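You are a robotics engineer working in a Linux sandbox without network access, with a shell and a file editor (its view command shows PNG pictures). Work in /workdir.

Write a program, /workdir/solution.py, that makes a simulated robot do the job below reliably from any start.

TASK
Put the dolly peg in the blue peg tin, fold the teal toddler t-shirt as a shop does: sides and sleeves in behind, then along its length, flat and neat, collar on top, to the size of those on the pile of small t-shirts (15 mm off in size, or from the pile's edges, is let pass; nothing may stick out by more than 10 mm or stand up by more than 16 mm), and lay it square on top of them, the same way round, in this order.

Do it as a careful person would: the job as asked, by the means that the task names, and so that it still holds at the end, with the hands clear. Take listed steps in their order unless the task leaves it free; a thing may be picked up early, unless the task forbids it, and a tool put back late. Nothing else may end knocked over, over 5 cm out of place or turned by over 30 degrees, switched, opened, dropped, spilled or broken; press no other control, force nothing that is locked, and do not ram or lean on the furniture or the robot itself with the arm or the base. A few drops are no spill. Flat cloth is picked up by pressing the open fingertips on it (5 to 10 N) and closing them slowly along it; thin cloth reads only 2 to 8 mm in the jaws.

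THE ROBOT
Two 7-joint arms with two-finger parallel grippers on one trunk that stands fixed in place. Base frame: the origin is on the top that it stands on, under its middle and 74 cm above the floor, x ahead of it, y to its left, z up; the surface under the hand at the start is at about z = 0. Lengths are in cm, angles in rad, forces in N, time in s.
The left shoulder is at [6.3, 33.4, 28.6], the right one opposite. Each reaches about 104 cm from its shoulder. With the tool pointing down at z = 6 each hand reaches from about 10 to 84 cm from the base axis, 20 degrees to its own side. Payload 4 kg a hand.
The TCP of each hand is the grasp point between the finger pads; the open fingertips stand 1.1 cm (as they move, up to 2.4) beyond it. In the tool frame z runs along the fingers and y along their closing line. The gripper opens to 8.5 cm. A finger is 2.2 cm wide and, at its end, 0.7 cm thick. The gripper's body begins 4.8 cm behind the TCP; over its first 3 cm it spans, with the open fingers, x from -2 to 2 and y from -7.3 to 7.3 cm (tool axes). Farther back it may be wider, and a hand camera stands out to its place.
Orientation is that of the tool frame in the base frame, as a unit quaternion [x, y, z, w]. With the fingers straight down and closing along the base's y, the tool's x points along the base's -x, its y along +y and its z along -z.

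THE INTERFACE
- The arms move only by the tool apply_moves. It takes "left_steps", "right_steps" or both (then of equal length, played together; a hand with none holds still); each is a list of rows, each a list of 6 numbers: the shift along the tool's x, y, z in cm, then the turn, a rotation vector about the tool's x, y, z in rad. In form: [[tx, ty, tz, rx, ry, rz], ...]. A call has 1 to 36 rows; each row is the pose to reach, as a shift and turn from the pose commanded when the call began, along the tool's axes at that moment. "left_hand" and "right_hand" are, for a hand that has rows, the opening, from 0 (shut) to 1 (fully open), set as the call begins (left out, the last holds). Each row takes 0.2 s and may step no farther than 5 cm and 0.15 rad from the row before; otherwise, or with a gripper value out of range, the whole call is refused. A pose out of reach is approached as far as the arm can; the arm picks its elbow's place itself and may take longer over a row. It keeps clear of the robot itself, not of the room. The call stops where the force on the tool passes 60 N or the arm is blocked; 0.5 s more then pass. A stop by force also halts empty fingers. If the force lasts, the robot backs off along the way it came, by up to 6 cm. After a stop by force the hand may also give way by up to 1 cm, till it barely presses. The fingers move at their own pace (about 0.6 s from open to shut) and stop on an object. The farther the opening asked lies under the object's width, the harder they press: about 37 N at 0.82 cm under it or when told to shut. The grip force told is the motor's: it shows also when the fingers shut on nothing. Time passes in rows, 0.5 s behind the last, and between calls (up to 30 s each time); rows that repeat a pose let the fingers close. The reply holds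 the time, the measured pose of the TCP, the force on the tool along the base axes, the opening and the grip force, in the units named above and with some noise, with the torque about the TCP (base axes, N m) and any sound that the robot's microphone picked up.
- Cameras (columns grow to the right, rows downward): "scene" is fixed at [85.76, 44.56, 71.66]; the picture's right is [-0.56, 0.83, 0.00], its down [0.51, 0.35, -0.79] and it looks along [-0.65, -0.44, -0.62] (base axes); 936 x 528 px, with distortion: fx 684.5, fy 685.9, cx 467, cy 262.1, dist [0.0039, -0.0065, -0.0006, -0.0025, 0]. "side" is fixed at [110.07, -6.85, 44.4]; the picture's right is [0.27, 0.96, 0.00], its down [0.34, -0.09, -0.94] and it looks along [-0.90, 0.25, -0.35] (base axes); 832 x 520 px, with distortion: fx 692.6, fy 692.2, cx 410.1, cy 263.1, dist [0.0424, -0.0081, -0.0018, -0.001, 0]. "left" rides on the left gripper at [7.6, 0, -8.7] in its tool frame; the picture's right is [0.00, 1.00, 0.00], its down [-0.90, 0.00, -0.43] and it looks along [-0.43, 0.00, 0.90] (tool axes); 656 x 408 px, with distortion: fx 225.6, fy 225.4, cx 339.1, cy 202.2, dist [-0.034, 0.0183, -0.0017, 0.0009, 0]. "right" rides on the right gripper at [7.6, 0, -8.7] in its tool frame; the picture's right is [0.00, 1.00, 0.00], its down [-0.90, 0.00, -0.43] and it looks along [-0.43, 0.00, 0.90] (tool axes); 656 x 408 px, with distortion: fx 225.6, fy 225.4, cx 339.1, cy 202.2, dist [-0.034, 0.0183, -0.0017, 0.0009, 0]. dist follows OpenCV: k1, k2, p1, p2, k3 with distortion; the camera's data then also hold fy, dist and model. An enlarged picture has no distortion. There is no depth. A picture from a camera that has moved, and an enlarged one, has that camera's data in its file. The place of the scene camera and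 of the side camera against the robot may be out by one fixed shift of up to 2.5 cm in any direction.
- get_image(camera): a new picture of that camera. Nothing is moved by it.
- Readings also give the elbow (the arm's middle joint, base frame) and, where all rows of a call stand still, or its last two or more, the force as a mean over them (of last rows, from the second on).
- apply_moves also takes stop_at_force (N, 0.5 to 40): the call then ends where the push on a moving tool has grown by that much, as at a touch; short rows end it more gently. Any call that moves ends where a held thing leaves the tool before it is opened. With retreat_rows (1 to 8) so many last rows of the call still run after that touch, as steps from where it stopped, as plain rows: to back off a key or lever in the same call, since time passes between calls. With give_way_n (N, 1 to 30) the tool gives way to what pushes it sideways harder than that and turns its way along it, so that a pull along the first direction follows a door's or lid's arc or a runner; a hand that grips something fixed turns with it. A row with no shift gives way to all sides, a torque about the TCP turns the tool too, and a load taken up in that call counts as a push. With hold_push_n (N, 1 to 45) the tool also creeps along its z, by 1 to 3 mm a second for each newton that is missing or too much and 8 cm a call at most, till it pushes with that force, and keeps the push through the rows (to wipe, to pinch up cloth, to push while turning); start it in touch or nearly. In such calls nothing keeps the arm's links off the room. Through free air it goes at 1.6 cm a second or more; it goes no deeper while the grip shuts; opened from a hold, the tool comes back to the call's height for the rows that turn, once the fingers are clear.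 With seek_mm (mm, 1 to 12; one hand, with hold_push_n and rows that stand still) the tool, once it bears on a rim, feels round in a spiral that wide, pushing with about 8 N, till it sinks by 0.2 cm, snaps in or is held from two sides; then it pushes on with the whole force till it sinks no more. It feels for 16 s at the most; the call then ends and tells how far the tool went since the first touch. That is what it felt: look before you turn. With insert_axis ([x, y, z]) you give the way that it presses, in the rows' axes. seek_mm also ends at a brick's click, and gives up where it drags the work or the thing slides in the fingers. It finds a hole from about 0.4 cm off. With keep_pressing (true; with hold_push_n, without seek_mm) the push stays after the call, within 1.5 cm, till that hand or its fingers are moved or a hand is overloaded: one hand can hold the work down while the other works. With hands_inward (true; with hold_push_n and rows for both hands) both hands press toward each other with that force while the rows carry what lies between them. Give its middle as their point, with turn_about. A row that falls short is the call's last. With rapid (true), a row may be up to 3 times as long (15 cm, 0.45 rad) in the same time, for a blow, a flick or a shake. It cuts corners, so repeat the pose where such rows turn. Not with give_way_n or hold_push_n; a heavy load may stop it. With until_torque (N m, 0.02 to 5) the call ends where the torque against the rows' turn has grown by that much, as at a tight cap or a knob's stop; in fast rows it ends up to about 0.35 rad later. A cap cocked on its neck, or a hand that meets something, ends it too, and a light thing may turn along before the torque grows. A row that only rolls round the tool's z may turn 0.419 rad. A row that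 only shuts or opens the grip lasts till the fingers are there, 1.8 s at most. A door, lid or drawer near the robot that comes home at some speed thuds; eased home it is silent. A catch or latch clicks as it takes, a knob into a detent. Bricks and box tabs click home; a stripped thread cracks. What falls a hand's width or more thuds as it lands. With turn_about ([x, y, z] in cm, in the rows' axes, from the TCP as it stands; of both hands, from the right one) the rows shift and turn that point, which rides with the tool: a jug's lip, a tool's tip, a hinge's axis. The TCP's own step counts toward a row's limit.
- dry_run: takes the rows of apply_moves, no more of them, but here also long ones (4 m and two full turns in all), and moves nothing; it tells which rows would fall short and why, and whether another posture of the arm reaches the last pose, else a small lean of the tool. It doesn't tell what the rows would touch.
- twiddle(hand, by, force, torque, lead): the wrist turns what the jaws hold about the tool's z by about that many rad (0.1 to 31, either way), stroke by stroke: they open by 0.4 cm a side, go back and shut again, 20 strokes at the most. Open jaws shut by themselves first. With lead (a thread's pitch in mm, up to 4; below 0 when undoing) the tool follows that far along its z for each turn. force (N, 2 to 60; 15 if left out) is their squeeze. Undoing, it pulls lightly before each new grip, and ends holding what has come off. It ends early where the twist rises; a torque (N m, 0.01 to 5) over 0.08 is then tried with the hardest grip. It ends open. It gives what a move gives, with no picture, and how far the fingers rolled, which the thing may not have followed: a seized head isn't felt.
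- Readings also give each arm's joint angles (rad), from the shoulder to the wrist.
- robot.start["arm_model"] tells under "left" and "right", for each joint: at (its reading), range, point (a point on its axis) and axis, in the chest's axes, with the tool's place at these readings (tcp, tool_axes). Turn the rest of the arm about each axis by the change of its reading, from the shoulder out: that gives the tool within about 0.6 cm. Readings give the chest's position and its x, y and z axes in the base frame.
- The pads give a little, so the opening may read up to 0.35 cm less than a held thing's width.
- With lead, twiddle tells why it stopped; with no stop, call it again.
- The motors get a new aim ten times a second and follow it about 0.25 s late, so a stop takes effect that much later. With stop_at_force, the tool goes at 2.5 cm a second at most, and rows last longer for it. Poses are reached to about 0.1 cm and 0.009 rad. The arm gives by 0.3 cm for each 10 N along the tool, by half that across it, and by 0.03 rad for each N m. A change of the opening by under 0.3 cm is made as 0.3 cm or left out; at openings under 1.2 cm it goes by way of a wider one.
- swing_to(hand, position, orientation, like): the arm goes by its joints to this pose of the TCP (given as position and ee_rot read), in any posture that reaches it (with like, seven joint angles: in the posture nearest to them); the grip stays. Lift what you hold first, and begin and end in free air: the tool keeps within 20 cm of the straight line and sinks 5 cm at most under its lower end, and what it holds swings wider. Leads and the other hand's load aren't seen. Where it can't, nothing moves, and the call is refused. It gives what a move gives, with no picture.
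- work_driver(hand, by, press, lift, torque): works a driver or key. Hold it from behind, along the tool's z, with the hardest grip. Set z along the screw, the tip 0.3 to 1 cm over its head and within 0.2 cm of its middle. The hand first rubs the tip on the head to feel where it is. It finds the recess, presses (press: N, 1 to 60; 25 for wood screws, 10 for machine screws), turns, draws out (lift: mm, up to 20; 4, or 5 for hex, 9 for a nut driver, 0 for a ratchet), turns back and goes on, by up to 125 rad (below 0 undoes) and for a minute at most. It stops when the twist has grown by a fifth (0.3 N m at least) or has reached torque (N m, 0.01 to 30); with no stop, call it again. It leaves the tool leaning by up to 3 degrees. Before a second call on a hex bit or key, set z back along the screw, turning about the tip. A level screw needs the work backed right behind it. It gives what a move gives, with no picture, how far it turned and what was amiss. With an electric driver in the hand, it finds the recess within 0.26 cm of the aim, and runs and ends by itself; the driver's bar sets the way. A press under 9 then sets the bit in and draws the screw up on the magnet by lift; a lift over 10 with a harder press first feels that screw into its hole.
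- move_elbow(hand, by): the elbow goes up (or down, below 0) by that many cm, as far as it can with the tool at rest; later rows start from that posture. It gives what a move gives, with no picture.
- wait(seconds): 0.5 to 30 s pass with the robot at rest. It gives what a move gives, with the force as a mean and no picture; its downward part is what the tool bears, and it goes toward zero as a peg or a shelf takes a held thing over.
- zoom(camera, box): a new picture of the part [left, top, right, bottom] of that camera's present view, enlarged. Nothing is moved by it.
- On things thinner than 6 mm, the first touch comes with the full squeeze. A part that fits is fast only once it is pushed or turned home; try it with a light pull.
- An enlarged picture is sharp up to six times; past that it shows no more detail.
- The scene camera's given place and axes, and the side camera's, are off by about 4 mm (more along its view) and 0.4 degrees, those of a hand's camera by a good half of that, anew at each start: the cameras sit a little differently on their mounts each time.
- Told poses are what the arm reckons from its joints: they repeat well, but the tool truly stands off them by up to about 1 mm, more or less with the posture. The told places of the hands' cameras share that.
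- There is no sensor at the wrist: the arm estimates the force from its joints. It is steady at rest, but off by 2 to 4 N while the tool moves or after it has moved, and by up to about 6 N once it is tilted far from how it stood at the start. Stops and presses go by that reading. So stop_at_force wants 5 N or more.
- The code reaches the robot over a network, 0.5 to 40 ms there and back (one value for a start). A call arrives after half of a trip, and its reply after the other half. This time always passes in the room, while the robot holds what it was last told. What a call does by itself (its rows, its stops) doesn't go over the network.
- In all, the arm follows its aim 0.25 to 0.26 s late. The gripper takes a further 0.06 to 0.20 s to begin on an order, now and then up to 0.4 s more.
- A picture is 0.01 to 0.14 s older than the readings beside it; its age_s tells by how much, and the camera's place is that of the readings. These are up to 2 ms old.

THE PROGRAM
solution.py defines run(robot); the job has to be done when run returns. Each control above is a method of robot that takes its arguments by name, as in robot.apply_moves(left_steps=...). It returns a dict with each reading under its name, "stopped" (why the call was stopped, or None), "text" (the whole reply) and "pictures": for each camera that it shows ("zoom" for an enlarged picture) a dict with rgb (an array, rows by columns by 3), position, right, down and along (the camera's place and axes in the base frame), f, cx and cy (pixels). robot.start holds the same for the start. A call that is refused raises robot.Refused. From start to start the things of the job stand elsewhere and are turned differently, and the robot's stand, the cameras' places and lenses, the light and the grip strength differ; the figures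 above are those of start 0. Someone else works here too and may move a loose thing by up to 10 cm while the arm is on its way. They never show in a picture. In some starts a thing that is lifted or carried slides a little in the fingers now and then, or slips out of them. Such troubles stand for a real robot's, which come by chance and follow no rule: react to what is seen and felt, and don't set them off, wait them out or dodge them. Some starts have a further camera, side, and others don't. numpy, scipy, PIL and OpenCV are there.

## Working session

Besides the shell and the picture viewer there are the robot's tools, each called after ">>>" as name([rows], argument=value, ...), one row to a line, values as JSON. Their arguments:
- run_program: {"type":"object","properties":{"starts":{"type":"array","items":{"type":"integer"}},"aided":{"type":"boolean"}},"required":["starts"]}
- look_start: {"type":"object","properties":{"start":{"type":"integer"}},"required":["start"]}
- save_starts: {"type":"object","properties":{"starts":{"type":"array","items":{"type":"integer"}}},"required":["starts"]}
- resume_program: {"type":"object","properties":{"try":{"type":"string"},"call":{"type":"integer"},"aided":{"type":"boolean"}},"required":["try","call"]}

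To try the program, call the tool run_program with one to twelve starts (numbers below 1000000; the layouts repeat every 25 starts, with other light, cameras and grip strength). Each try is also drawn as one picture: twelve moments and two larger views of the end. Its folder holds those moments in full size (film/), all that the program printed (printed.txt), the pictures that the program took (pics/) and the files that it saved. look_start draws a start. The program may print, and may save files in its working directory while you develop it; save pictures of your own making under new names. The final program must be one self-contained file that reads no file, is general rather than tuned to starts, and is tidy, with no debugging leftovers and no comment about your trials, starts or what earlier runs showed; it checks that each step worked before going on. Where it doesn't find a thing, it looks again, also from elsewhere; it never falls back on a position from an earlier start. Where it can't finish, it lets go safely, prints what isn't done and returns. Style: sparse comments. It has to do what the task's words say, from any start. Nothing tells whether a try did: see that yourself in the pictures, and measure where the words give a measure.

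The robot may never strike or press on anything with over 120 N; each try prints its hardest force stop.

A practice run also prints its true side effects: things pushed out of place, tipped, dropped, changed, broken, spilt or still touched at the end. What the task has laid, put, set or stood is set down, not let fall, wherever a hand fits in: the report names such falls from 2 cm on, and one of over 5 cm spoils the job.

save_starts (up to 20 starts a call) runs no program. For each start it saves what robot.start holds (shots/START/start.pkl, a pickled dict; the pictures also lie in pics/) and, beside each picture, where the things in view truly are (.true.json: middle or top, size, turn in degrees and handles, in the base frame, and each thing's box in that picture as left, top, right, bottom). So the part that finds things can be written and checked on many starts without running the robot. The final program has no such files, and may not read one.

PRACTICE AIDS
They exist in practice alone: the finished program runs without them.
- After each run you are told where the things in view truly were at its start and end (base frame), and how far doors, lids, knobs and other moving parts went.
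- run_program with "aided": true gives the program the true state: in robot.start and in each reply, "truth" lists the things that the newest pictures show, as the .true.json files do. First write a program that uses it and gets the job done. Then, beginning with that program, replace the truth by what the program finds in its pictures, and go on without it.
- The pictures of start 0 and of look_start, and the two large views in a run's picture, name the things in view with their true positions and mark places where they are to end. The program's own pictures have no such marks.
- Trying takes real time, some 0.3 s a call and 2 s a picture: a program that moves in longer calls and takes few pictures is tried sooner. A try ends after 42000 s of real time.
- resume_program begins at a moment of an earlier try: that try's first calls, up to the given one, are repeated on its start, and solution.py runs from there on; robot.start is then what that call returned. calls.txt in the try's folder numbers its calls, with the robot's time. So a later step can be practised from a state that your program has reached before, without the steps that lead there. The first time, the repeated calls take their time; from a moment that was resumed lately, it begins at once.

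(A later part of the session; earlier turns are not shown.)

View /workdir/v/top.jpg

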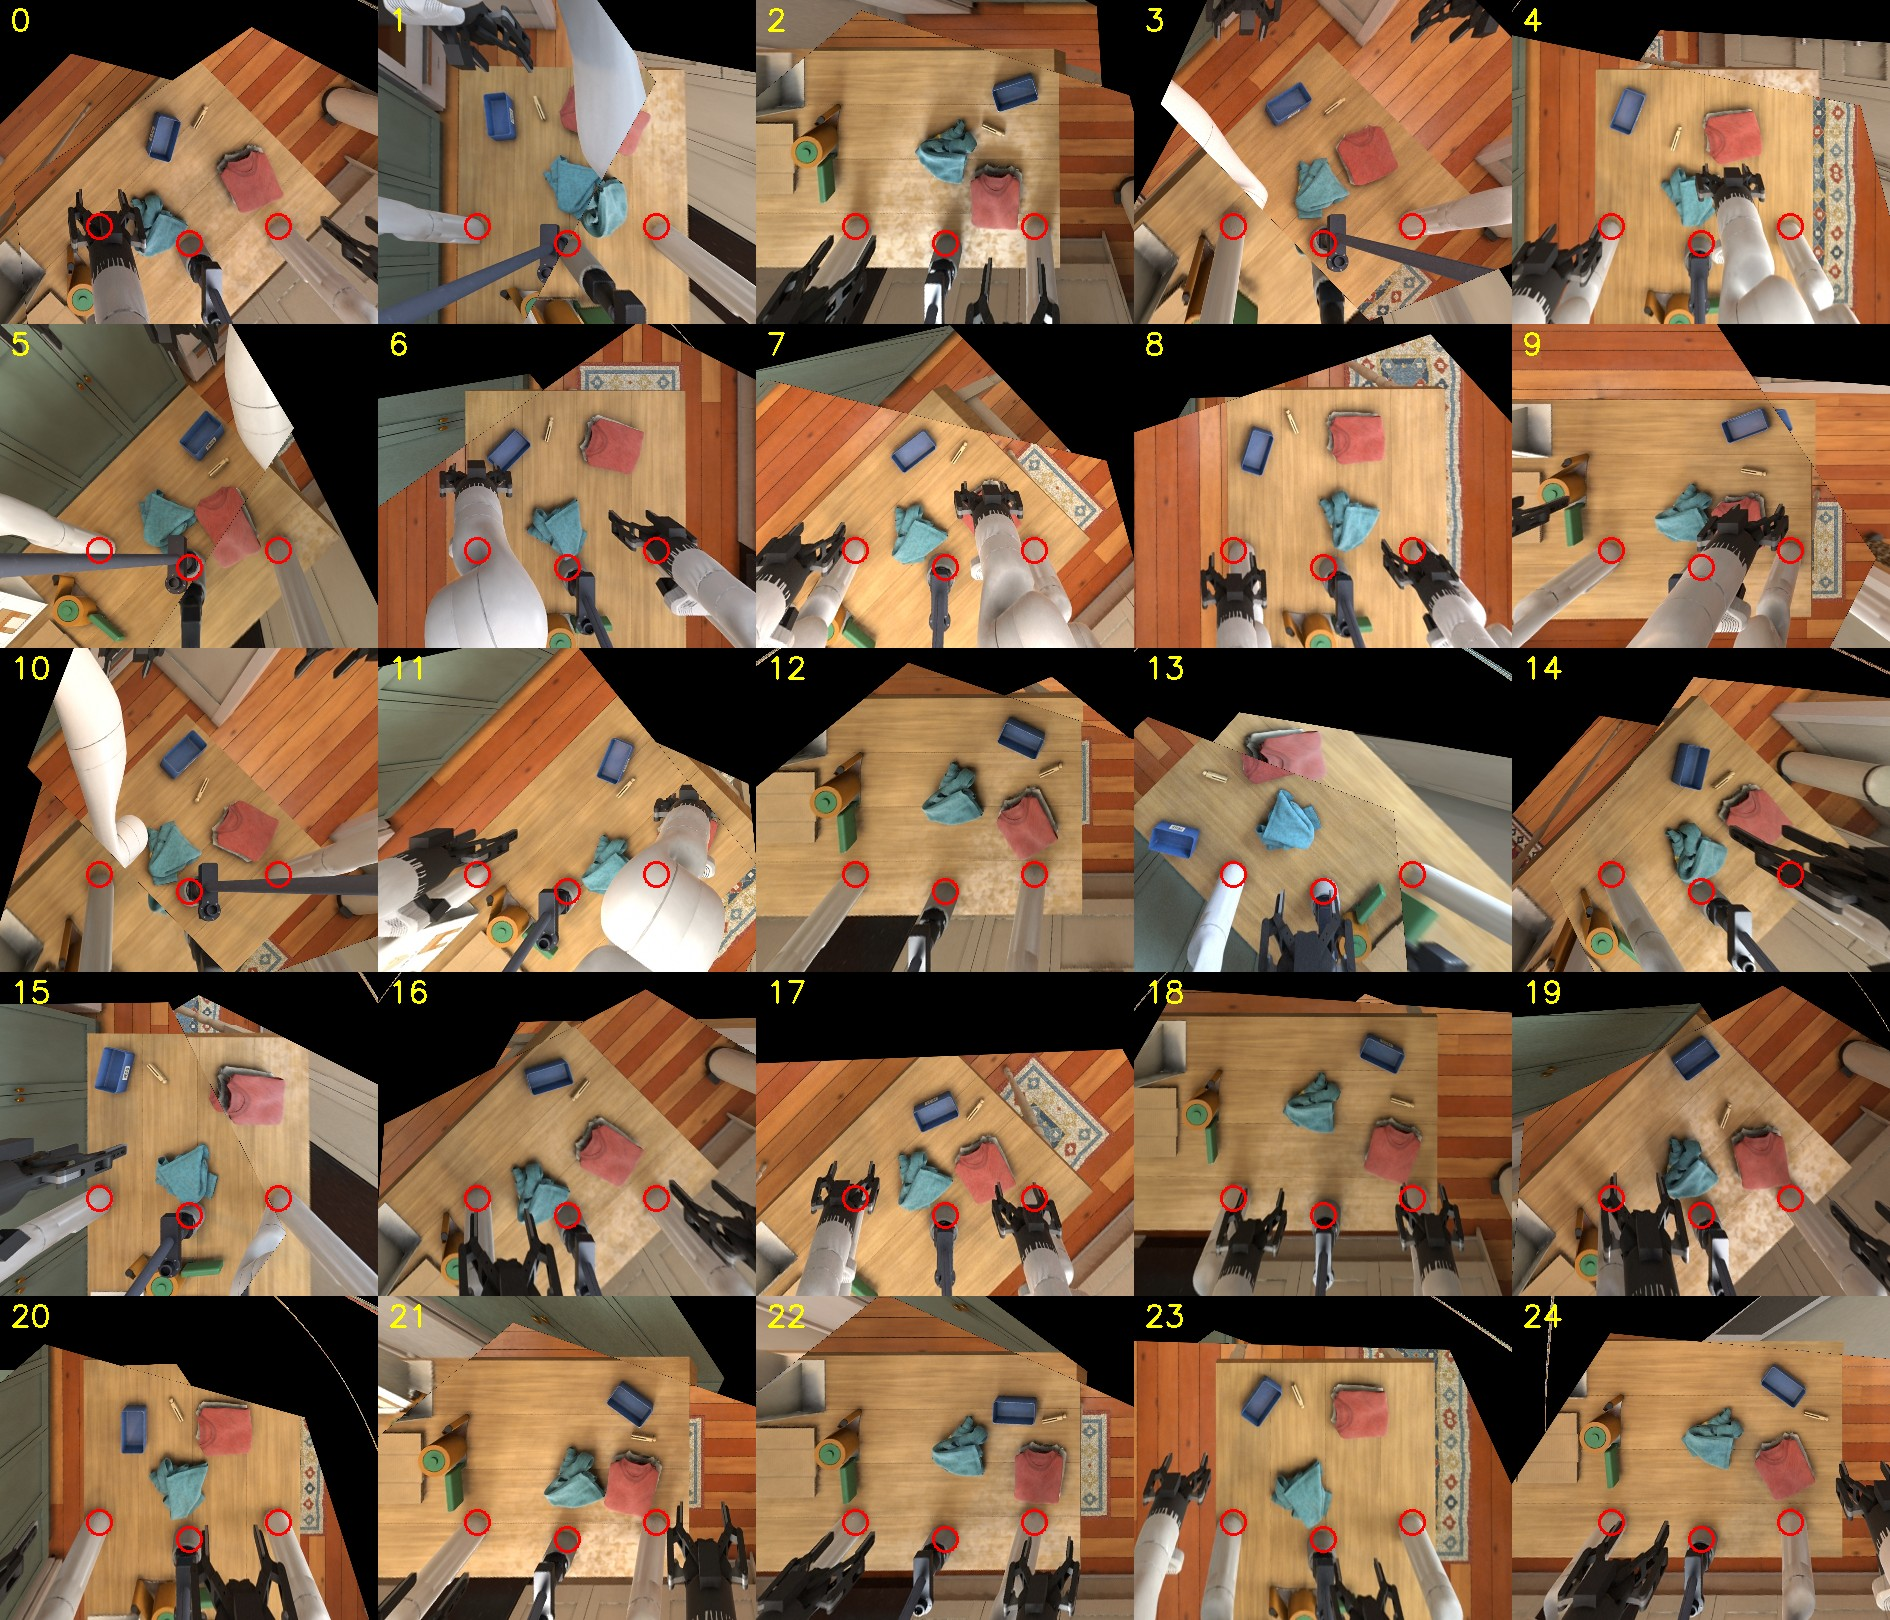

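```bash
cd /workdir; cat > dev/base.py <<'E'
import math
import numpy as np
import cv2
from scipy.spatial.transform import Rotation as Rot, Slerp

SIDES = ("left", "right")
UP = np.array([0.0, 0.0, 1.0])


def unit(v):
    v = np.asarray(v, float)
    return v / (np.linalg.norm(v) + 1e-12)


def at(p, z):
    return np.array([p[0], p[1], z], float)


def down(yaw=0.0):
    """Fingers straight down; the hand's camera looks toward the heading yaw."""
    return Rot.from_euler("z", yaw) * Rot.from_quat([0, 1, 0, 0])


def tool(z, x):
    z = unit(z)
    x = unit(np.asarray(x, float) - z * np.dot(x, z))
    return Rot.from_matrix(np.stack([x, np.cross(z, x), z], 1))


class Bot:
    def __init__(self, robot):
        self.robot = robot
        self.last = robot.start
        self.cmd = {s: self.pose(s) for s in SIDES}

    def pose(self, s):
        return np.array(self.last[s + "_position"], float), Rot.from_quat(self.last[s + "_ee_rot"])

    def pos(self, s):
        return self.pose(s)[0]

    def width(self, s):
        return self.last[s + "_width"]

    def force(self, s):
        return np.array(self.last[s + "_ft_force"], float)

    def play(self, paths, grip=None, **opts):
        n = len(next(iter(paths.values())))
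        for i in range(0, n, 36):
            args = dict(opts)
            for s, path in paths.items():
                p0, r0 = self.cmd[s]
                args[s + "_steps"] = [
                    [round(float(v), 4) for v in (*r0.inv().apply(p - p0), *(r0.inv() * r).as_rotvec())]
                    for p, r in path[i:i + 36]]
                if grip and s in grip:
                    args[s + "_hand"] = float(np.clip(grip[s] / 8.5, 0, 1))
            self.last = self.robot.apply_moves(**args)
            for s, path in paths.items():
                end = path[i:i + 36][-1]
                off = np.linalg.norm(end[0] - self.pos(s))
                self.cmd[s] = self.pose(s) if self.last["stopped"] or off > 1.5 or "hold_push_n" in opts else end
            if self.last["stopped"]:
                return False
        return True

    def move(self, goals, step=3.5, turn=0.12, grip=None, rest=0, **opts):
        """goals: side -> pose or list of poses (position, rotation or None); both hands keep in step."""
        goals = {s: g if isinstance(g, list) else [g] for s, g in goals.items()}
        now = {s: self.cmd[s] for s in goals}
        paths = {s: [] for s in goals}
        for k in range(len(next(iter(goals.values())))):
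            to = {s: (np.array(g[k][0], float), now[s][1] if g[k][1] is None else g[k][1]) for s, g in goals.items()}
            n = max(max(np.linalg.norm(to[s][0] - now[s][0]) / step,
                        (now[s][1].inv() * to[s][1]).magnitude() / turn) for s in goals)
            n = max(1, math.ceil(n))
            for s in goals:
                rv = (now[s][1].inv() * to[s][1]).as_rotvec()
                for t in np.arange(1, n + 1) / n:
                    paths[s].append((now[s][0] + t * (to[s][0] - now[s][0]), now[s][1] * Rot.from_rotvec(t * rv)))
            now = to
        for s in goals:
            paths[s] += [now[s]] * rest
        return self.play(paths, grip, **opts)

    def grip(self, grip, rows=1, **opts):
        return self.play({s: [self.cmd[s]] * rows for s in grip}, grip, **opts)

    def picture(self, cam):
        return self.robot.get_image(camera=cam)["pictures"][cam]
E
cat > dev/e1.py <<'E'
import time,os,sys
def show(b,tag):
    print(tag,round(time.time()-T0,1),b.last['text'].replace('\n',' | ')[:900], list(b.last['pictures']))
def run(robot):
    global T0
    T0=time.time()
    print(os.getcwd(),os.path.exists('/workdir/dev'),sys.version)
    b=Bot(robot)
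    T={t['name']:t for t in robot.start['truth']} if isinstance(robot.start['truth'],list) else robot.start['truth']
    print(T)
    c=np.array(T['teal toddler t-shirt']['centre'])
    p=np.array(T['folded red t-shirt']['centre'])
    look=Rot.from_euler('y',0.446)*down()
    b.move({'left':(at(c,20)+[0,0,0],look),'right':(at(p,22),look)}); show(b,'look')
    for s in SIDES:
        b.picture(s); show(b,'pic')
        robot.zoom(camera=s,box=[178,30,498,300]); show(b,'zoom')
    b.move({'left':(at(c,8),down()),'right':([45,-30,30],down())},grip={'left':5}); show(b,'above')
    b.move({'left':(at(c,0),None)},step=1,stop_at_force=6); show(b,'touch')
    b.grip({'left':0},4); show(b,'shut')
    b.move({'left':(at(c,45),None)}); show(b,'lift')
    b.picture('scene');b.picture('side');show(b,'pic')
    print(b.last.get('truth'))
E
cat dev/base.py dev/e1.py > solution.py
```

```text
(no output)
```

>>> run_program(starts=[18], aided=true)

```text
start 18: the program ran to its end; ended at 13 s after 11 calls; force stops 0; side effects: duck tee is still touched; picture: runs/003_start18/film.png
truly, at the start (base frame, cm): dolly peg middle [42.1, -27.7, 0.8], turned -107.0 degrees; peg tin top [60.9, -19.9, 0.4], turned 65.0 degrees; teal toddler t-shirt middle [41.7, 5.1, 2.3], its own corners (two of the hem, then the upper outer ends) [[32.8, 3.5, 0.2], [39.5, -2.7, 1.5], [46.9, -4.0, 1.1], [38.7, 15.4, 0.1]], the middle of its top edge [52.3, 1.3, 1.5], 24% lying open; blue peg tin middle [60.9, -19.9, 1.8], turned 65.0 degrees; folded red t-shirt middle [25.2, -23.6, 3.0], turned -109.0 degrees; folded cream t-shirt middle [25.3, -24.5, 1.0], turned -111.0 degrees; green tape gun middle [37.9, 44.2, 2.9], turned 5.0 degrees
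truly, at the end (base frame, cm): dolly peg middle [42.1, -27.7, 0.8], turned -107.0 degrees; peg tin top [60.9, -19.9, 0.4], turned 65.0 degrees; teal toddler t-shirt middle [41.3, 5.4, 34.2], its own corners (two of the hem, then the upper outer ends) [[34.4, -2.1, 30.1], [40.7, 4.7, 35.5], [45.6, 0.2, 33.9], [35.2, 6.3, 14.0]], the middle of its top edge [47.9, 3.2, 30.5], 15% lying open; folded red t-shirt middle [25.2, -23.6, 3.0], turned -109.0 degrees; blue peg tin middle [60.9, -19.9, 1.8], turned 65.0 degrees; folded cream t-shirt middle [25.3, -24.5, 1.0], turned -111.0 degrees
_rot: [-0.001, 1.0, -0.002, 0.001] | left_ft_force: [-0.8, 0.2, -3.4] | left_moment: [-0.02, -0.28, 0.12] | left_width: 0.88 | left_gripper_force: 28.9 | left_joint angles: [0.377, 0.401, -0.517, 0.946, 0.201, 1.834, 2.337] | left_elbow: [21.3, 27.61, 67.4] | right_position: [44.98, -29.99, 30.03] | right_ee_rot: [0.001, 1.0, -0.003, -0.002] | right_ft_force: [-0.7, 1.7, 0.1] | right_moment: [-0.33, -0.05, -0.15] | right_width: 8.53 | right_gripper_force: 0.1 | right_joint angles: [-0.799, 0.611, -1.47, 1.609, 0.613, 1.487, 2.429] | right_elbow: [21.68, -50.69, 63.39] | left joints allow a turn about the tool's z of: [0.873, -5.76] | chest position: [0.01, 0.01, 28.59] | chest axes: [[1.0, 0.0, 0.0], [0.0, 1.0, 0.0], [0.0, 0.0, 1.0]] []
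pic 136.7 time: 13.3 | left_position: [41.88, 5.3, 44.86] | left_ee_rot: [-0.001, 1.0, -0.002, 0.001] | left_ft_force: [-0.8, 0.2, -3.4] | left_moment: [-0.02, -0.28, 0.12] | left_width: 0.88 | left_gripper_force: 28.9 | left_joint angles: [0.377, 0.401, -0.517, 0.946, 0.201, 1.834, 2.337] | left_elbow: [21.3, 27.61, 67.4] | right_position: [44.98, -29.99, 30.03] | right_ee_rot: [0.001, 1.0, -0.003, -0.002] | right_ft_force: [-0.7, 1.7, 0.1] | right_moment: [-0.33, -0.05, -0.15] | right_width: 8.53 | right_gripper_force: 0.1 | right_joint angles: [-0.799, 0.611, -1.47, 1.609, 0.613, 1.487, 2.429] | right_elbow: [21.68, -50.69, 63.39] | left joints allow a turn about the tool's z of: [0.873, -5.76] | chest position: [0.01, 0.01, 28.59] | chest axes: [[1.0, 0.0, 0.0], [0.0, 1.0, 0.0], [0.0, 0.0, 1.0]] []
[{'name': 'dolly peg', 'centre': [42.1, -27.7, 0.8], 'size': [9.0, 1.4, 1.5], 'yaw': -107.0, 'tilt': 0, 'foot_top_z': [0.0, 1.5]}, {'name': 'peg tin', 'top': [60.9, -19.9, 0.4], 'size': [14.4, 7.4], 'yaw': 65.0}, {'name': 'teal toddler t-shirt', 'centre': [41.3, 5.4, 34.2], 'corners': [[44.6, 11.5, 38.4], [30.4, 5.7, 21.2], [34.8, -2.7, 31.0], [49.1, 2.2, 33.9]], 'top_z': 44.9, 'own_corners': [[34.4, -2.1, 30.1], [40.7, 4.7, 35.5], [45.5, 0.3, 33.9], [35.1, 6.3, 14.0]], 'lies_open': 0.15, 'neck': [47.8, 3.3, 30.4]}, {'name': 'folded red t-shirt', 'centre': [25.2, -23.6, 3.0], 'size': [18.0, 19.9, 2.0], 'yaw': -109.0, 'tilt': 0, 'foot_top_z': [2.0, 4.1]}, {'name': 'blue peg tin', 'centre': [60.9, -19.9, 1.8], 'size': [15.0, 8.0, 3.5], 'yaw': 65.0, 'tilt': 0, 'foot_top_z': [0.0, 3.5]}, {'name': 'folded cream t-shirt', 'centre': [25.3, -24.5, 1.0], 'size': [18.0, 19.9, 2.0], 'yaw': -111.0, 'tilt': 0, 'foot_top_z': [-0.2, 2.2]}]
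```

```bash
cd /workdir/runs/003_start18; ls -R . | head -80; cat calls.txt; cut -c1-520 printed.txt
```

```text
.:
calls.txt
film
film.png
pics
printed.txt
solution.py

./film:
00_0s.png
01_0s.png
02_7s.png
03_7s.png
04_7s.png
05_13s.png
06_13s.png
07_13s.png
08_13s.png
09_13s.png
10_13s.png
11_13s.png

./pics:
000_left.json
000_left.png
000_right.json
000_right.png
000_scene.json
000_scene.png
000_side.json
000_side.png
002_left.json
002_left.png
003_zoom.json
003_zoom.png
004_right.json
004_right.png
005_zoom.json
005_zoom.png
012_scene.json
012_scene.png
013_side.json
013_side.png
1 2.0 s apply_moves
2 2.0 s get_image
3 2.1 s zoom
4 2.1 s get_image
5 2.2 s zoom
6 4.3 s apply_moves
7 7.1 s apply_moves
8 9.6 s apply_moves
9 13.3 s apply_moves
10 13.3 s get_image
11 13.4 s get_image
/workdir/runs/003_start18 True 3.13.15 (main, Aug  5 2026, 12:25:43) [GCC 15.3.0]
{'dolly peg': {'name': 'dolly peg', 'centre': [42.1, -27.7, 0.8], 'size': [9.0, 1.4, 1.5], 'yaw': -107.0, 'tilt': 0, 'foot_top_z': [0.0, 1.5]}, 'peg tin': {'name': 'peg tin', 'top': [60.9, -19.9, 0.4], 'size': [14.4, 7.4], 'yaw': 65.0}, 'teal toddler t-shirt': {'name': 'teal toddler t-shirt', 'centre': [41.7, 5.1, 2.3], 'corners': [[38.2, 16.6, 0.5], [31.6, -2.1, 1.4], [46.9, -5.1, 2.4], [52.2, 3.8, 0.3]], 'top_z': 6.0, 'own_corners': [[32.8, 3.5, 0.2], [39.5, -2.7, 1.5], [46.9, -4.0, 1.1], [38.7, 15.4, 0.1]], 'lie
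look 1.3 time: 2.0 | left_position: [41.73, 5.09, 19.97] | left_ee_rot: [-0.001, 0.975, 0.001, -0.222] | left_ft_force: [-0.5, 1.3, -0.9] | left_moment: [-0.09, -0.14, 0.04] | left_width: 8.53 | left_gripper_force: 0.1 | left_joint angles: [0.25, 0.782, -0.529, 1.246, 0.08, 1.541, 2.416] | left_elbow: [34.7, 26.38, 58.72] | right_position: [25.09, -23.6, 22.04] | right_ee_rot: [0.0, 0.975, -0.002, -0.221] | right_ft_force: [-0.7, -0.5, -0.6] | right_moment: [0.08, -0.15, 0.03] | right_width: 8.53 | right_gripper_fo
pic 2.1 time: 2.0 | left_position: [41.73, 5.09, 19.97] | left_ee_rot: [-0.001, 0.975, 0.001, -0.222] | left_ft_force: [-0.5, 1.3, -0.9] | left_moment: [-0.09, -0.14, 0.04] | left_width: 8.53 | left_gripper_force: 0.1 | left_joint angles: [0.25, 0.782, -0.529, 1.246, 0.08, 1.541, 2.416] | left_elbow: [34.7, 26.38, 58.72] | right_position: [25.09, -23.6, 22.04] | right_ee_rot: [0.0, 0.975, -0.002, -0.221] | right_ft_force: [-0.7, -0.5, -0.6] | right_moment: [0.08, -0.15, 0.03] | right_width: 8.53 | right_gripper_for
zoom 2.7 time: 2.0 | left_position: [41.73, 5.09, 19.97] | left_ee_rot: [-0.001, 0.975, 0.001, -0.222] | left_ft_force: [-0.5, 1.3, -0.9] | left_moment: [-0.09, -0.14, 0.04] | left_width: 8.53 | left_gripper_force: 0.1 | left_joint angles: [0.25, 0.782, -0.529, 1.246, 0.08, 1.541, 2.416] | left_elbow: [34.7, 26.38, 58.72] | right_position: [25.09, -23.6, 22.04] | right_ee_rot: [0.0, 0.975, -0.002, -0.221] | right_ft_force: [-0.7, -0.5, -0.6] | right_moment: [0.08, -0.15, 0.03] | right_width: 8.53 | right_gripper_fo
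pic 3.4 time: 2.0 | left_position: [41.73, 5.09, 19.97] | left_ee_rot: [-0.001, 0.975, 0.001, -0.222] | left_ft_force: [-0.5, 1.3, -0.9] | left_moment: [-0.09, -0.14, 0.04] | left_width: 8.53 | left_gripper_force: 0.1 | left_joint angles: [0.25, 0.782, -0.529, 1.246, 0.08, 1.541, 2.416] | left_elbow: [34.7, 26.38, 58.72] | right_position: [25.09, -23.6, 22.04] | right_ee_rot: [0.0, 0.975, -0.002, -0.221] | right_ft_force: [-0.7, -0.5, -0.6] | right_moment: [0.08, -0.15, 0.03] | right_width: 8.53 | right_gripper_for
zoom 4.0 time: 2.0 | left_position: [41.73, 5.09, 19.97] | left_ee_rot: [-0.001, 0.975, 0.001, -0.222] | left_ft_force: [-0.5, 1.3, -0.9] | left_moment: [-0.09, -0.14, 0.04] | left_width: 8.53 | left_gripper_force: 0.1 | left_joint angles: [0.25, 0.782, -0.529, 1.246, 0.08, 1.541, 2.416] | left_elbow: [34.7, 26.38, 58.72] | right_position: [25.09, -23.6, 22.04] | right_ee_rot: [0.0, 0.975, -0.002, -0.221] | right_ft_force: [-0.7, -0.5, -0.6] | right_moment: [0.08, -0.15, 0.03] | right_width: 8.53 | right_gripper_fo
above 6.8 time: 4.3 | left_position: [41.69, 5.11, 7.98] | left_ee_rot: [-0.001, 1.0, 0.001, 0.0] | left_ft_force: [1.6, 0.3, 0.0] | left_moment: [-0.03, 0.13, 0.25] | left_width: 5.04 | left_gripper_force: 0.1 | left_joint angles: [0.4, 0.672, -0.396, 1.787, 0.36, 0.756, 2.157] | left_elbow: [30.2, 23.39, 61.71] | right_position: [45.02, -30.01, 30.04] | right_ee_rot: [0.0, 1.0, -0.002, -0.002] | right_ft_force: [-0.7, 1.8, 0.1] | right_moment: [-0.34, -0.04, -0.13] | right_width: 8.53 | right_gripper_force: 0.0 |
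touch 32.0 time: 7.1 | left_position: [41.7, 5.07, 3.63] | left_ee_rot: [-0.001, 1.0, 0.002, 0.001] | left_ft_force: [0.1, 2.1, 2.3] | left_moment: [-0.18, -0.08, 0.15] | left_width: 5.04 | left_gripper_force: 0.0 | left_joint angles: [0.442, 0.749, -0.337, 1.815, 0.391, 0.646, 2.129] | left_elbow: [32.01, 21.4, 59.61] | right_position: [44.98, -29.99, 30.03] | right_ee_rot: [0.001, 1.0, -0.003, -0.002] | right_ft_force: [-0.7, 1.8, 0.1] | right_moment: [-0.33, -0.05, -0.13] | right_width: 8.53 | right_gripper_forc
shut 81.8 time: 9.6 | left_position: [41.76, 5.04, 3.88] | left_ee_rot: [0.0, 1.0, -0.003, 0.002] | left_ft_force: [-0.8, -0.8, 4.8] | left_mean force: [-0.53, 0.56, 4.54] | left_moment: [0.25, -0.09, 0.12] | left_width: 0.96 | left_gripper_force: 30.9 | left_joint angles: [0.433, 0.742, -0.344, 1.82, 0.389, 0.639, 2.133] | left_elbow: [31.9, 21.7, 59.8] | right_position: [44.97, -29.99, 30.03] | right_ee_rot: [0.001, 1.0, -0.003, -0.002] | right_ft_force: [-0.7, 1.8, 0.1] | right_mean force: [-0.69, 1.8, 0.11] | r
lift 133.8 time: 13.3 | left_position: [41.88, 5.3, 44.86] | left_ee_rot: [-0.001, 1.0, -0.002, 0.001] | left_ft_force: [-0.8, 0.2, -3.4] | left_moment: [-0.02, -0.28, 0.12] | left_width: 0.88 | left_gripper_force: 28.9 | left_joint angles: [0.377, 0.401, -0.517, 0.946, 0.201, 1.834, 2.337] | left_elbow: [21.3, 27.61, 67.4] | right_position: [44.98, -29.99, 30.03] | right_ee_rot: [0.001, 1.0, -0.003, -0.002] | right_ft_force: [-0.7, 1.7, 0.1] | right_moment: [-0.33, -0.05, -0.15] | right_width: 8.53 | right_gripper
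pic 136.7 time: 13.3 | left_position: [41.88, 5.3, 44.86] | left_ee_rot: [-0.001, 1.0, -0.002, 0.001] | left_ft_force: [-0.8, 0.2, -3.4] | left_moment: [-0.02, -0.28, 0.12] | left_width: 0.88 | left_gripper_force: 28.9 | left_joint angles: [0.377, 0.401, -0.517, 0.946, 0.201, 1.834, 2.337] | left_elbow: [21.3, 27.61, 67.4] | right_position: [44.98, -29.99, 30.03] | right_ee_rot: [0.001, 1.0, -0.003, -0.002] | right_ft_force: [-0.7, 1.7, 0.1] | right_moment: [-0.33, -0.05, -0.15] | right_width: 8.53 | right_gripper_
[{'name': 'dolly peg', 'centre': [42.1, -27.7, 0.8], 'size': [9.0, 1.4, 1.5], 'yaw': -107.0, 'tilt': 0, 'foot_top_z': [0.0, 1.5]}, {'name': 'peg tin', 'top': [60.9, -19.9, 0.4], 'size': [14.4, 7.4], 'yaw': 65.0}, {'name': 'teal toddler t-shirt', 'centre': [41.3, 5.4, 34.2], 'corners': [[44.6, 11.5, 38.4], [30.4, 5.7, 21.2], [34.8, -2.7, 31.0], [49.1, 2.2, 33.9]], 'top_z': 44.9, 'own_corners': [[34.4, -2.1, 30.1], [40.7, 4.7, 35.5], [45.5, 0.3, 33.9], [35.1, 6.3, 14.0]], 'lies_open': 0.15, 'neck': [47.8, 3.3, 30.4]}
```

View /workdir/runs/003_start18/film.png

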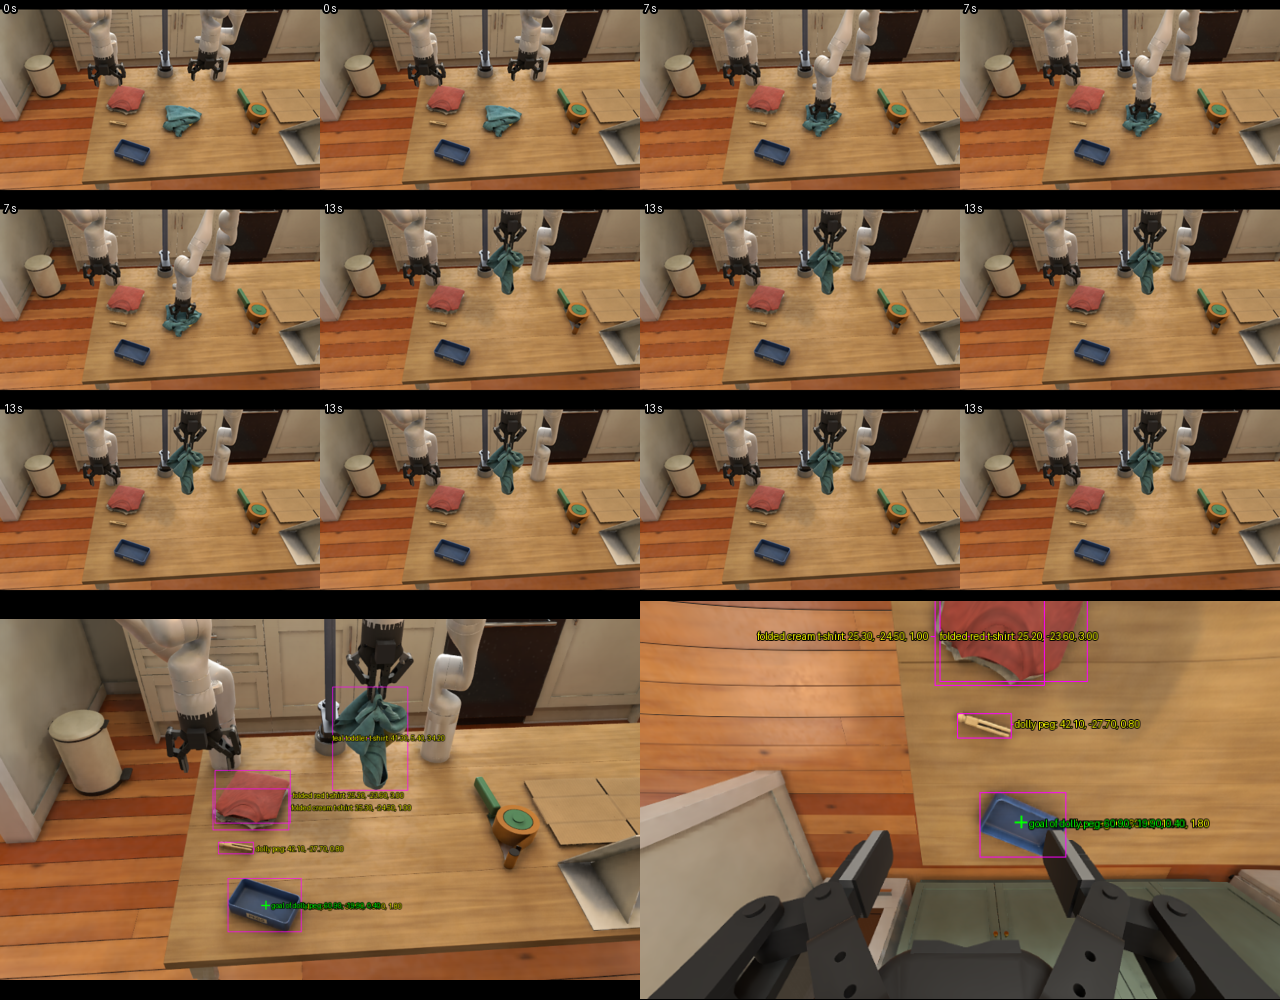

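View /workdir/runs/003_start18/pics/003_zoom.png

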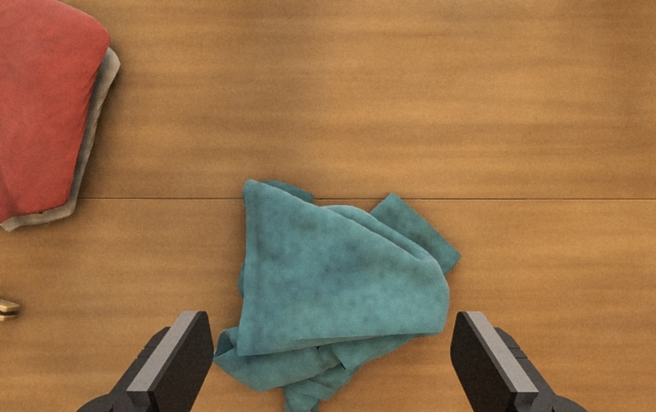

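View /workdir/runs/003_start18/pics/005_zoom.png

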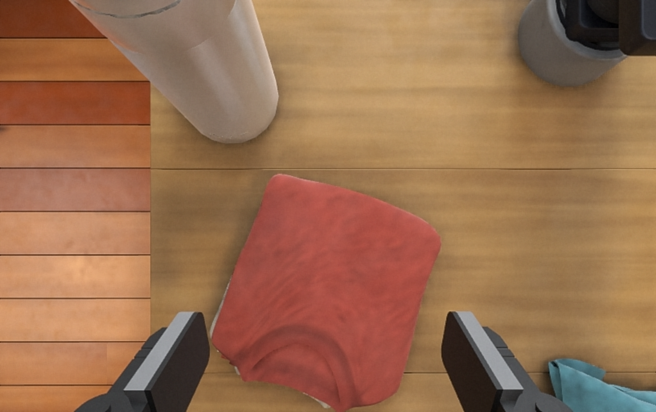

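View /workdir/runs/003_start18/pics/013_side.png

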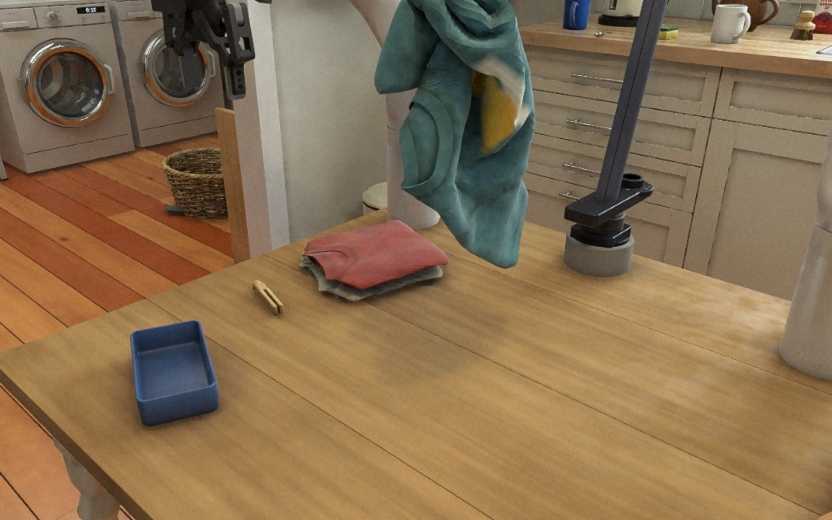

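```bash
cd /workdir; cat runs/003_start18/pics/003_zoom.json; python3 - <<'E'
import importlib.metadata as m
print([(d.metadata['Name'],d.version) for d in m.distributions()])
E
lscpu | head -20
```

```text
{"position": [38.66, 5.12, 30.95], "right": [-0.0002, 1.0, -0.0003], "down": [1.0, 0.0002, -0.0017], "along": [-0.0016, -0.0003, -1.0], "f": 338.6, "cx": 330.2, "cy": 261.5, "age_s": 0.032}[('opencv-python-headless', '4.12.0.88'), ('PyOpenGL', '3.1.10'), ('scipy', '1.16.1'), ('pillow', '12.3.0'), ('fsspec', '2024.12.0'), ('numpy', '2.3.5'), ('absl-py', '2.2.2'), ('glfw', '2.10.0'), ('mujoco', '3.10.0'), ('etils', '1.12.0'), ('typing_extensions', '4.15.0'), ('importlib_resources', '6.4.4'), ('zipp', '3.21.0')]bash: lscpu: command not found
```

```bash
cd /workdir; cat > dev/dbg.py <<'E'
import time,os,re
T0=time.time()
def startno():
    m=re.search(r'start(\d+)',os.getcwd()); return int(m.group(1)) if m else -1
def tru(b):
    return {t['name']:t for t in b.last.get('truth') or []}
def tee(b):
    return tru(b).get('teal toddler t-shirt')
def show(b,tag):
    L=b.last; t=tee(b)
    s=f"[{time.time()-T0:6.0f}r {L['time']:6.1f}s] {tag} stop={L['stopped']}"
    for h in SIDES:
        s+=f" | {h[0]} {L[h+'_position']} w{L[h+'_width']} g{L[h+'_gripper_force']} F{L[h+'_ft_force']}"
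    if t: s+=f"\n        tee {t['own_corners']} neck {t['neck']} top {t['top_z']} open {t['lies_open']}"
    extra=[l for l in L['text'].split('\n') if not re.match(r'(time|left_|right_|chest|left joints|right joints)',l)]
    if extra: s+='\n        '+' / '.join(extra)
    print(s,flush=True)
def snap(b,*cams):
    for c in cams or ('scene','side'):
        if c in b.robot.start['pictures'] or c in SIDES or c=='scene' or c=='side':
            b.picture(c)
E
cat > dev/e2.py <<'E'
def run(robot):
    print(time.time())
    b=Bot(robot); s=startno(); t=tee(b)
    c=np.array(t['centre']); oc=np.array(t['own_corners'])
    n=unit(at(np.array(t['neck'])-c,0)); m=np.cross(UP,n)
    loc=lambda u,v: at(c,0)+u*n+v*m
    a0=math.atan2(n[1],n[0])
    if s==18: p=loc(-8.3,5.5); yaw=a0+math.radians(-30)
    if s==12: p=loc(-7.0,-6.0); yaw=a0+math.radians(10)
    if s==24: p=loc(-7.0,7.5); yaw=a0+math.radians(60)
    print('p',p,yaw)
    b.move({'left':(at(p,12),down(yaw)),'right':([45,-35,30],down())},grip={'left':4}); show(b,'above')
    b.picture('left')
    b.move({'left':(at(p,3.5),None)}); show(b,'near')
    b.move({'left':(at(p,1),None)},step=.4,stop_at_force=7); show(b,'touch')
    b.picture('left')
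    b.grip({'left':0},1); show(b,'shut')
    b.picture('left')
    R=tool([0.5,-0.7,-0.5],[0,0,1])
    b.move({'left':[(at(p,25),None),([38,0,62],R)],'right':[([45,-35,30],None),([38,-35,35],tool([0,1,0],[0,0,1]))]},rest=3); show(b,'lift')
    snap(b,'scene','side','left','right')
    print(time.time())
E
cat dev/base.py dev/dbg.py dev/e2.py > solution.py
```

```text
(no output)
```

>>> run_program(starts=[18,12,24], aided=true)

```text
start 18: the program ran to its end; ended at 19 s after 12 calls; force stops 0; side effects: duck tee is still touched; picture: runs/004_start18/film.png
truly, at the start (base frame, cm): dolly peg middle [42.1, -27.7, 0.8], turned -107.0 degrees; peg tin top [60.9, -19.9, 0.4], turned 65.0 degrees; teal toddler t-shirt middle [41.7, 5.1, 2.3], its own corners (two of the hem, then the upper outer ends) [[32.8, 3.5, 0.2], [39.5, -2.7, 1.5], [46.9, -4.0, 1.1], [38.7, 15.4, 0.1]], the middle of its top edge [52.3, 1.3, 1.5], 24% lying open; blue peg tin middle [60.9, -19.9, 1.8], turned 65.0 degrees; folded red t-shirt middle [25.2, -23.6, 3.0], turned -109.0 degrees; folded cream t-shirt middle [25.3, -24.5, 1.0], turned -111.0 degrees; green tape gun middle [37.9, 44.2, 2.9], turned 5.0 degrees
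truly, at the end (base frame, cm): dolly peg middle [42.1, -27.7, 0.8], turned -107.0 degrees; peg tin top [60.9, -19.9, 0.4], turned 65.0 degrees; teal toddler t-shirt middle [38.9, -0.7, 38.2], its own corners (two of the hem, then the upper outer ends) [[31.7, -0.3, 34.6], [41.3, -3.0, 19.2], [38.9, -0.9, 18.5], [40.5, -4.4, 60.0]], the middle of its top edge [32.5, -1.0, 38.0], 12% lying open; folded red t-shirt middle [25.2, -23.6, 3.0], turned -109.0 degrees; folded cream t-shirt middle [25.3, -24.5, 1.0], turned -111.0 degrees; blue peg tin middle [60.9, -19.9, 1.8], turned 65.0 degrees
1798796280.8526347
p [35.74292007 13.07829548  0.        ] -0.8678174585807666
[     2r    2.2s] above stop=None | l [35.69, 13.05, 11.98] w4.04 g0.1 F[0.1, 0.7, -1.6] | r [44.94, -35.0, 30.03] w8.53 g0.1 F[-1.3, 0.8, -0.5]
        tee [[32.8, 3.5, 0.2], [39.5, -2.7, 1.5], [46.9, -4.0, 1.1], [38.7, 15.4, 0.1]] neck [52.3, 1.3, 1.5] top 6.0 open 0.24
[     7r    3.4s] near stop=None | l [35.69, 13.06, 3.45] w4.04 g0.1 F[1.0, 2.1, -0.5] | r [44.97, -34.99, 30.05] w8.53 g0.0 F[-1.3, 0.8, -0.6]
        tee [[32.8, 3.5, 0.2], [39.5, -2.7, 1.5], [46.9, -4.0, 1.1], [38.7, 15.4, 0.1]] neck [52.3, 1.3, 1.5] top 6.0 open 0.24
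[    23r    5.0s] touch stop=stopped in row 5 (left hand): the force on the tool changed by as much as was asked; the commanded pose now lies on the row's line, as far along as the tool got | l [35.71, 13.06, 2.5] w4.08 g0.2 F[1.1, 0.3, 0.5] | r [44.97, -34.99, 30.04] w8.53 g0.1 F[-1.3, 0.9, -0.5]
        tee [[32.8, 3.5, 0.2], [39.5, -2.7, 1.5], [46.9, -4.0, 1.1], [38.7, 15.4, 0.1]] neck [52.3, 1.3, 1.5] top 6.0 open 0.24
        stopped in row 5 (left hand): the force on the tool changed by as much as was asked; the commanded pose now lies on the row's line, as far along as the tool got
[    85r   10.6s] shut stop=None | l [35.78, 13.02, 2.67] w0.4 g10.0 F[1.0, 1.1, 1.9] | r [44.97, -34.99, 30.04] w8.53 g0.0 F[-1.4, 0.8, -0.6]
        tee [[32.8, 3.5, 0.2], [39.5, -2.6, 1.6], [47.0, -3.9, 1.3], [37.4, 14.3, 0.1]] neck [52.3, 1.4, 1.6] top 5.9 open 0.23
[   163r   18.4s] lift stop=None | l [37.82, 0.17, 62.01] w0.4 g9.9 F[0.5, 4.8, -0.9] | r [37.96, -34.99, 35.04] w8.53 g0.1 F[-2.3, -1.2, -0.7]
        tee [[31.8, -0.3, 34.6], [41.4, -2.6, 19.2], [38.8, -0.5, 18.5], [40.6, -4.3, 60.0]] neck [32.6, -0.9, 38.0] top 62.1 open 0.13
1798796449.521479

start 12: the program ran to its end; ended at 11 s after 12 calls; force stops 0; side effects: duck tee is still touched; picture: runs/004_start12/film.png
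truly, at the start (base frame, cm): dolly peg middle [47.3, -39.7, 0.8], turned -67.0 degrees; peg tin top [59.9, -29.5, 0.4], turned -115.0 degrees; teal toddler t-shirt middle [38.8, -4.7, 2.3], its own corners (two of the hem, then the upper outer ends) [[30.9, -9.2, 0.2], [39.3, -12.7, 1.5], [46.7, -11.5, 1.1], [32.5, 4.0, 0.1]], the middle of its top edge [50.1, -4.8, 1.5], 24% lying open; folded red t-shirt middle [29.1, -31.1, 3.0], turned -59.0 degrees; folded cream t-shirt middle [29.8, -31.5, 1.0], turned -61.0 degrees; blue peg tin middle [59.9, -29.5, 1.8], turned -115.0 degrees
truly, at the end (base frame, cm): dolly peg middle [47.3, -39.7, 0.8], turned -67.0 degrees; peg tin top [59.9, -29.5, 0.4], turned -115.0 degrees; teal toddler t-shirt middle [36.1, -4.2, 25.1], its own corners (two of the hem, then the upper outer ends) [[33.6, -11.4, 39.0], [40.9, -4.8, 26.1], [40.8, -0.5, 8.6], [39.6, -9.5, 14.4]], the middle of its top edge [29.2, -4.5, 11.7], 11% lying open; folded red t-shirt middle [29.1, -31.1, 3.0], turned -59.0 degrees; folded cream t-shirt middle [29.8, -31.5, 1.0], turned -61.0 degrees; blue peg tin middle [59.9, -29.5, 1.8], turned -115.0 degrees
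1798796280.835726
p [ 31.74717882 -10.63782059   0.        ] 0.16568359868317525
[     2r    2.5s] above stop=None | l [31.75, -10.64, 11.97] w4.0 g0.0 F[2.2, -0.1, 0.8] | r [45.09, -34.95, 30.03] w8.51 g0.0 F[-0.4, -1.2, -0.7]
        tee [[30.9, -9.2, 0.2], [39.3, -12.7, 1.5], [46.7, -11.5, 1.1], [32.5, 4.0, 0.1]] neck [50.1, -4.8, 1.5] top 6.0 open 0.24
[    10r    3.7s] near stop=None | l [31.74, -10.66, 3.52] w4.0 g0.1 F[2.4, 0.3, 2.0] | r [45.08, -34.98, 30.05] w8.51 g0.1 F[-0.4, -1.2, -0.9]
        tee [[30.9, -9.3, 0.2], [39.0, -13.1, 1.4], [46.7, -11.5, 1.1], [32.5, 4.0, 0.1]] neck [50.0, -4.8, 1.5] top 5.9 open 0.24
[    27r    5.1s] touch stop=stopped in row 5 (left hand): the force on the tool changed by as much as was asked; the commanded pose now lies on the row's line, as far along as the tool got | l [31.75, -10.72, 2.9] w3.96 g0.0 F[0.8, 1.2, 4.3] | r [45.08, -34.98, 30.04] w8.51 g0.1 F[-0.4, -1.2, -0.8]
        tee [[30.9, -9.3, 0.2], [38.9, -13.3, 1.3], [46.8, -11.5, 1.1], [32.4, 4.0, 0.1]] neck [50.0, -4.7, 1.5] top 5.9 open 0.24
        stopped in row 5 (left hand): the force on the tool changed by as much as was asked; the commanded pose now lies on the row's line, as far along as the tool got
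[    49r    7.0s] shut stop=None | l [31.81, -10.68, 2.94] w0.29 g31.4 F[-0.4, -0.5, 4.8] | r [45.08, -34.98, 30.05] w8.51 g0.1 F[-0.4, -1.2, -0.8]
        tee [[31.6, -8.4, 0.2], [38.7, -13.3, 1.0], [46.8, -11.5, 1.1], [32.4, 3.9, 0.1]] neck [50.0, -4.7, 1.5] top 5.9 open 0.24
[    87r   11.2s] lift stop=None | l [35.48, -4.36, 46.37] w0.29 g32.0 F[4.9, 1.2, 0.8] | r [41.4, -34.97, 32.51] w8.51 g0.0 F[-2.7, 0.7, 0.6]
        tee [[33.5, -11.4, 38.9], [40.7, -4.7, 26.1], [41.4, -0.5, 8.7], [39.9, -9.9, 14.5]] neck [29.3, -4.7, 11.7] top 44.9 open 0.12
        right hand out of reach, approached as far as the arm can: row 18 (row 18: joint 6, 7 at its end (1 is at the shoulder); short by 0.6 cm and 0.14 rad)
1798796372.1250534

start 24: the program ran to its end; ended at 10 s after 12 calls; force stops 0; side effects: duck tee is still touched; picture: runs/004_start24/film.png
truly, at the start (base frame, cm): dolly peg middle [46.0, -41.2, 0.8], turned -105.0 degrees; peg tin top [57.6, -29.2, 0.4], turned -126.0 degrees; teal toddler t-shirt middle [38.6, -4.1, 2.3], its own corners (two of the hem, then the upper outer ends) [[29.5, -3.7, 0.2], [34.8, -11.2, 1.5], [41.8, -14.0, 1.1], [37.8, 6.7, 0.1]], the middle of its top edge [48.1, -10.0, 1.5], 24% lying open; blue peg tin middle [57.6, -29.2, 1.8], turned -126.0 degrees; folded red t-shirt middle [28.3, -29.4, 3.0], turned -61.0 degrees; folded cream t-shirt middle [29.0, -29.6, 1.0], turned -64.0 degrees
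truly, at the end (base frame, cm): dolly peg middle [46.0, -41.2, 0.8], turned -105.0 degrees; peg tin top [57.6, -29.2, 0.4], turned -126.0 degrees; teal toddler t-shirt middle [37.6, -0.5, 19.6], its own corners (two of the hem, then the upper outer ends) [[42.6, 0.9, 15.8], [34.0, 0.3, 0.5], [39.4, 0.7, 0.5], [38.2, 3.5, 41.4]], the middle of its top edge [41.6, -4.5, 19.4], 12% lying open; folded red t-shirt middle [28.3, -29.4, 3.0], turned -61.0 degrees; folded cream t-shirt middle [29.0, -29.6, 1.0], turned -64.0 degrees; blue peg tin middle [57.6, -29.2, 1.8], turned -126.0 degrees
1798796280.9246395
p [36.61037695  5.96436288  0.        ] 0.491441830084284
[     2r    2.2s] above stop=None | l [36.62, 5.91, 11.98] w4.03 g0.1 F[-1.0, 0.5, 0.6] | r [44.99, -35.01, 30.05] w8.51 g0.1 F[1.7, -0.5, -1.2]
        tee [[29.5, -3.7, 0.2], [34.8, -11.2, 1.5], [41.8, -14.0, 1.1], [37.8, 6.7, 0.1]] neck [48.1, -10.0, 1.5] top 6.0 open 0.24
[    10r    3.3s] near stop=None | l [36.69, 5.96, 3.52] w4.03 g0.1 F[-0.9, 0.6, 0.5] | r [45.03, -35.04, 30.03] w8.51 g0.0 F[1.8, -0.4, -1.3]
        tee [[29.5, -3.7, 0.2], [34.9, -10.9, 2.2], [41.6, -13.8, 1.4], [37.8, 6.6, 0.1]] neck [48.1, -10.0, 1.5] top 6.0 open 0.23
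[    31r    4.8s] touch stop=stopped in row 5 (left hand): the force on the tool changed by as much as was asked; the commanded pose now lies on the row's line, as far along as the tool got | l [36.67, 5.88, 2.91] w4.09 g0.4 F[0.2, 2.1, 2.9] | r [45.03, -35.03, 30.03] w8.51 g0.2 F[1.9, -0.5, -1.2]
        tee [[29.5, -3.7, 0.2], [35.0, -10.8, 2.4], [41.6, -13.8, 1.5], [37.8, 6.7, 0.1]] neck [48.1, -10.0, 1.5] top 6.2 open 0.24
        stopped in row 5 (left hand): the force on the tool changed by as much as was asked; the commanded pose now lies on the row's line, as far along as the tool got
[    46r    6.0s] shut stop=None | l [36.7, 5.91, 2.96] w0.17 g35.8 F[-0.4, 0.3, 3.1] | r [45.02, -35.04, 30.03] w8.51 g0.1 F[1.9, -0.5, -1.3]
        tee [[29.4, -3.7, 0.2], [34.7, -9.6, 2.8], [41.5, -12.9, 2.1], [37.9, 7.0, 0.1]] neck [48.2, -9.1, 1.8] top 6.4 open 0.24
[    84r    9.9s] lift stop=None | l [37.39, 2.4, 45.49] w0.17 g35.6 F[0.3, -0.9, -1.8] | r [41.4, -35.04, 32.54] w8.51 g0.1 F[1.8, 2.5, -0.7]
        tee [[42.7, 0.9, 15.9], [33.6, -0.2, 0.5], [39.5, 0.8, 0.6], [38.1, 3.5, 41.4]] neck [42.0, -4.3, 19.5] top 44.7 open 0.12
        right hand out of reach, approached as far as the arm can: row 17 (row 17: joint 6, 7 at its end (1 is at the shoulder); short by 0.4 cm and 0.087 rad)
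1798796369.2422628
```

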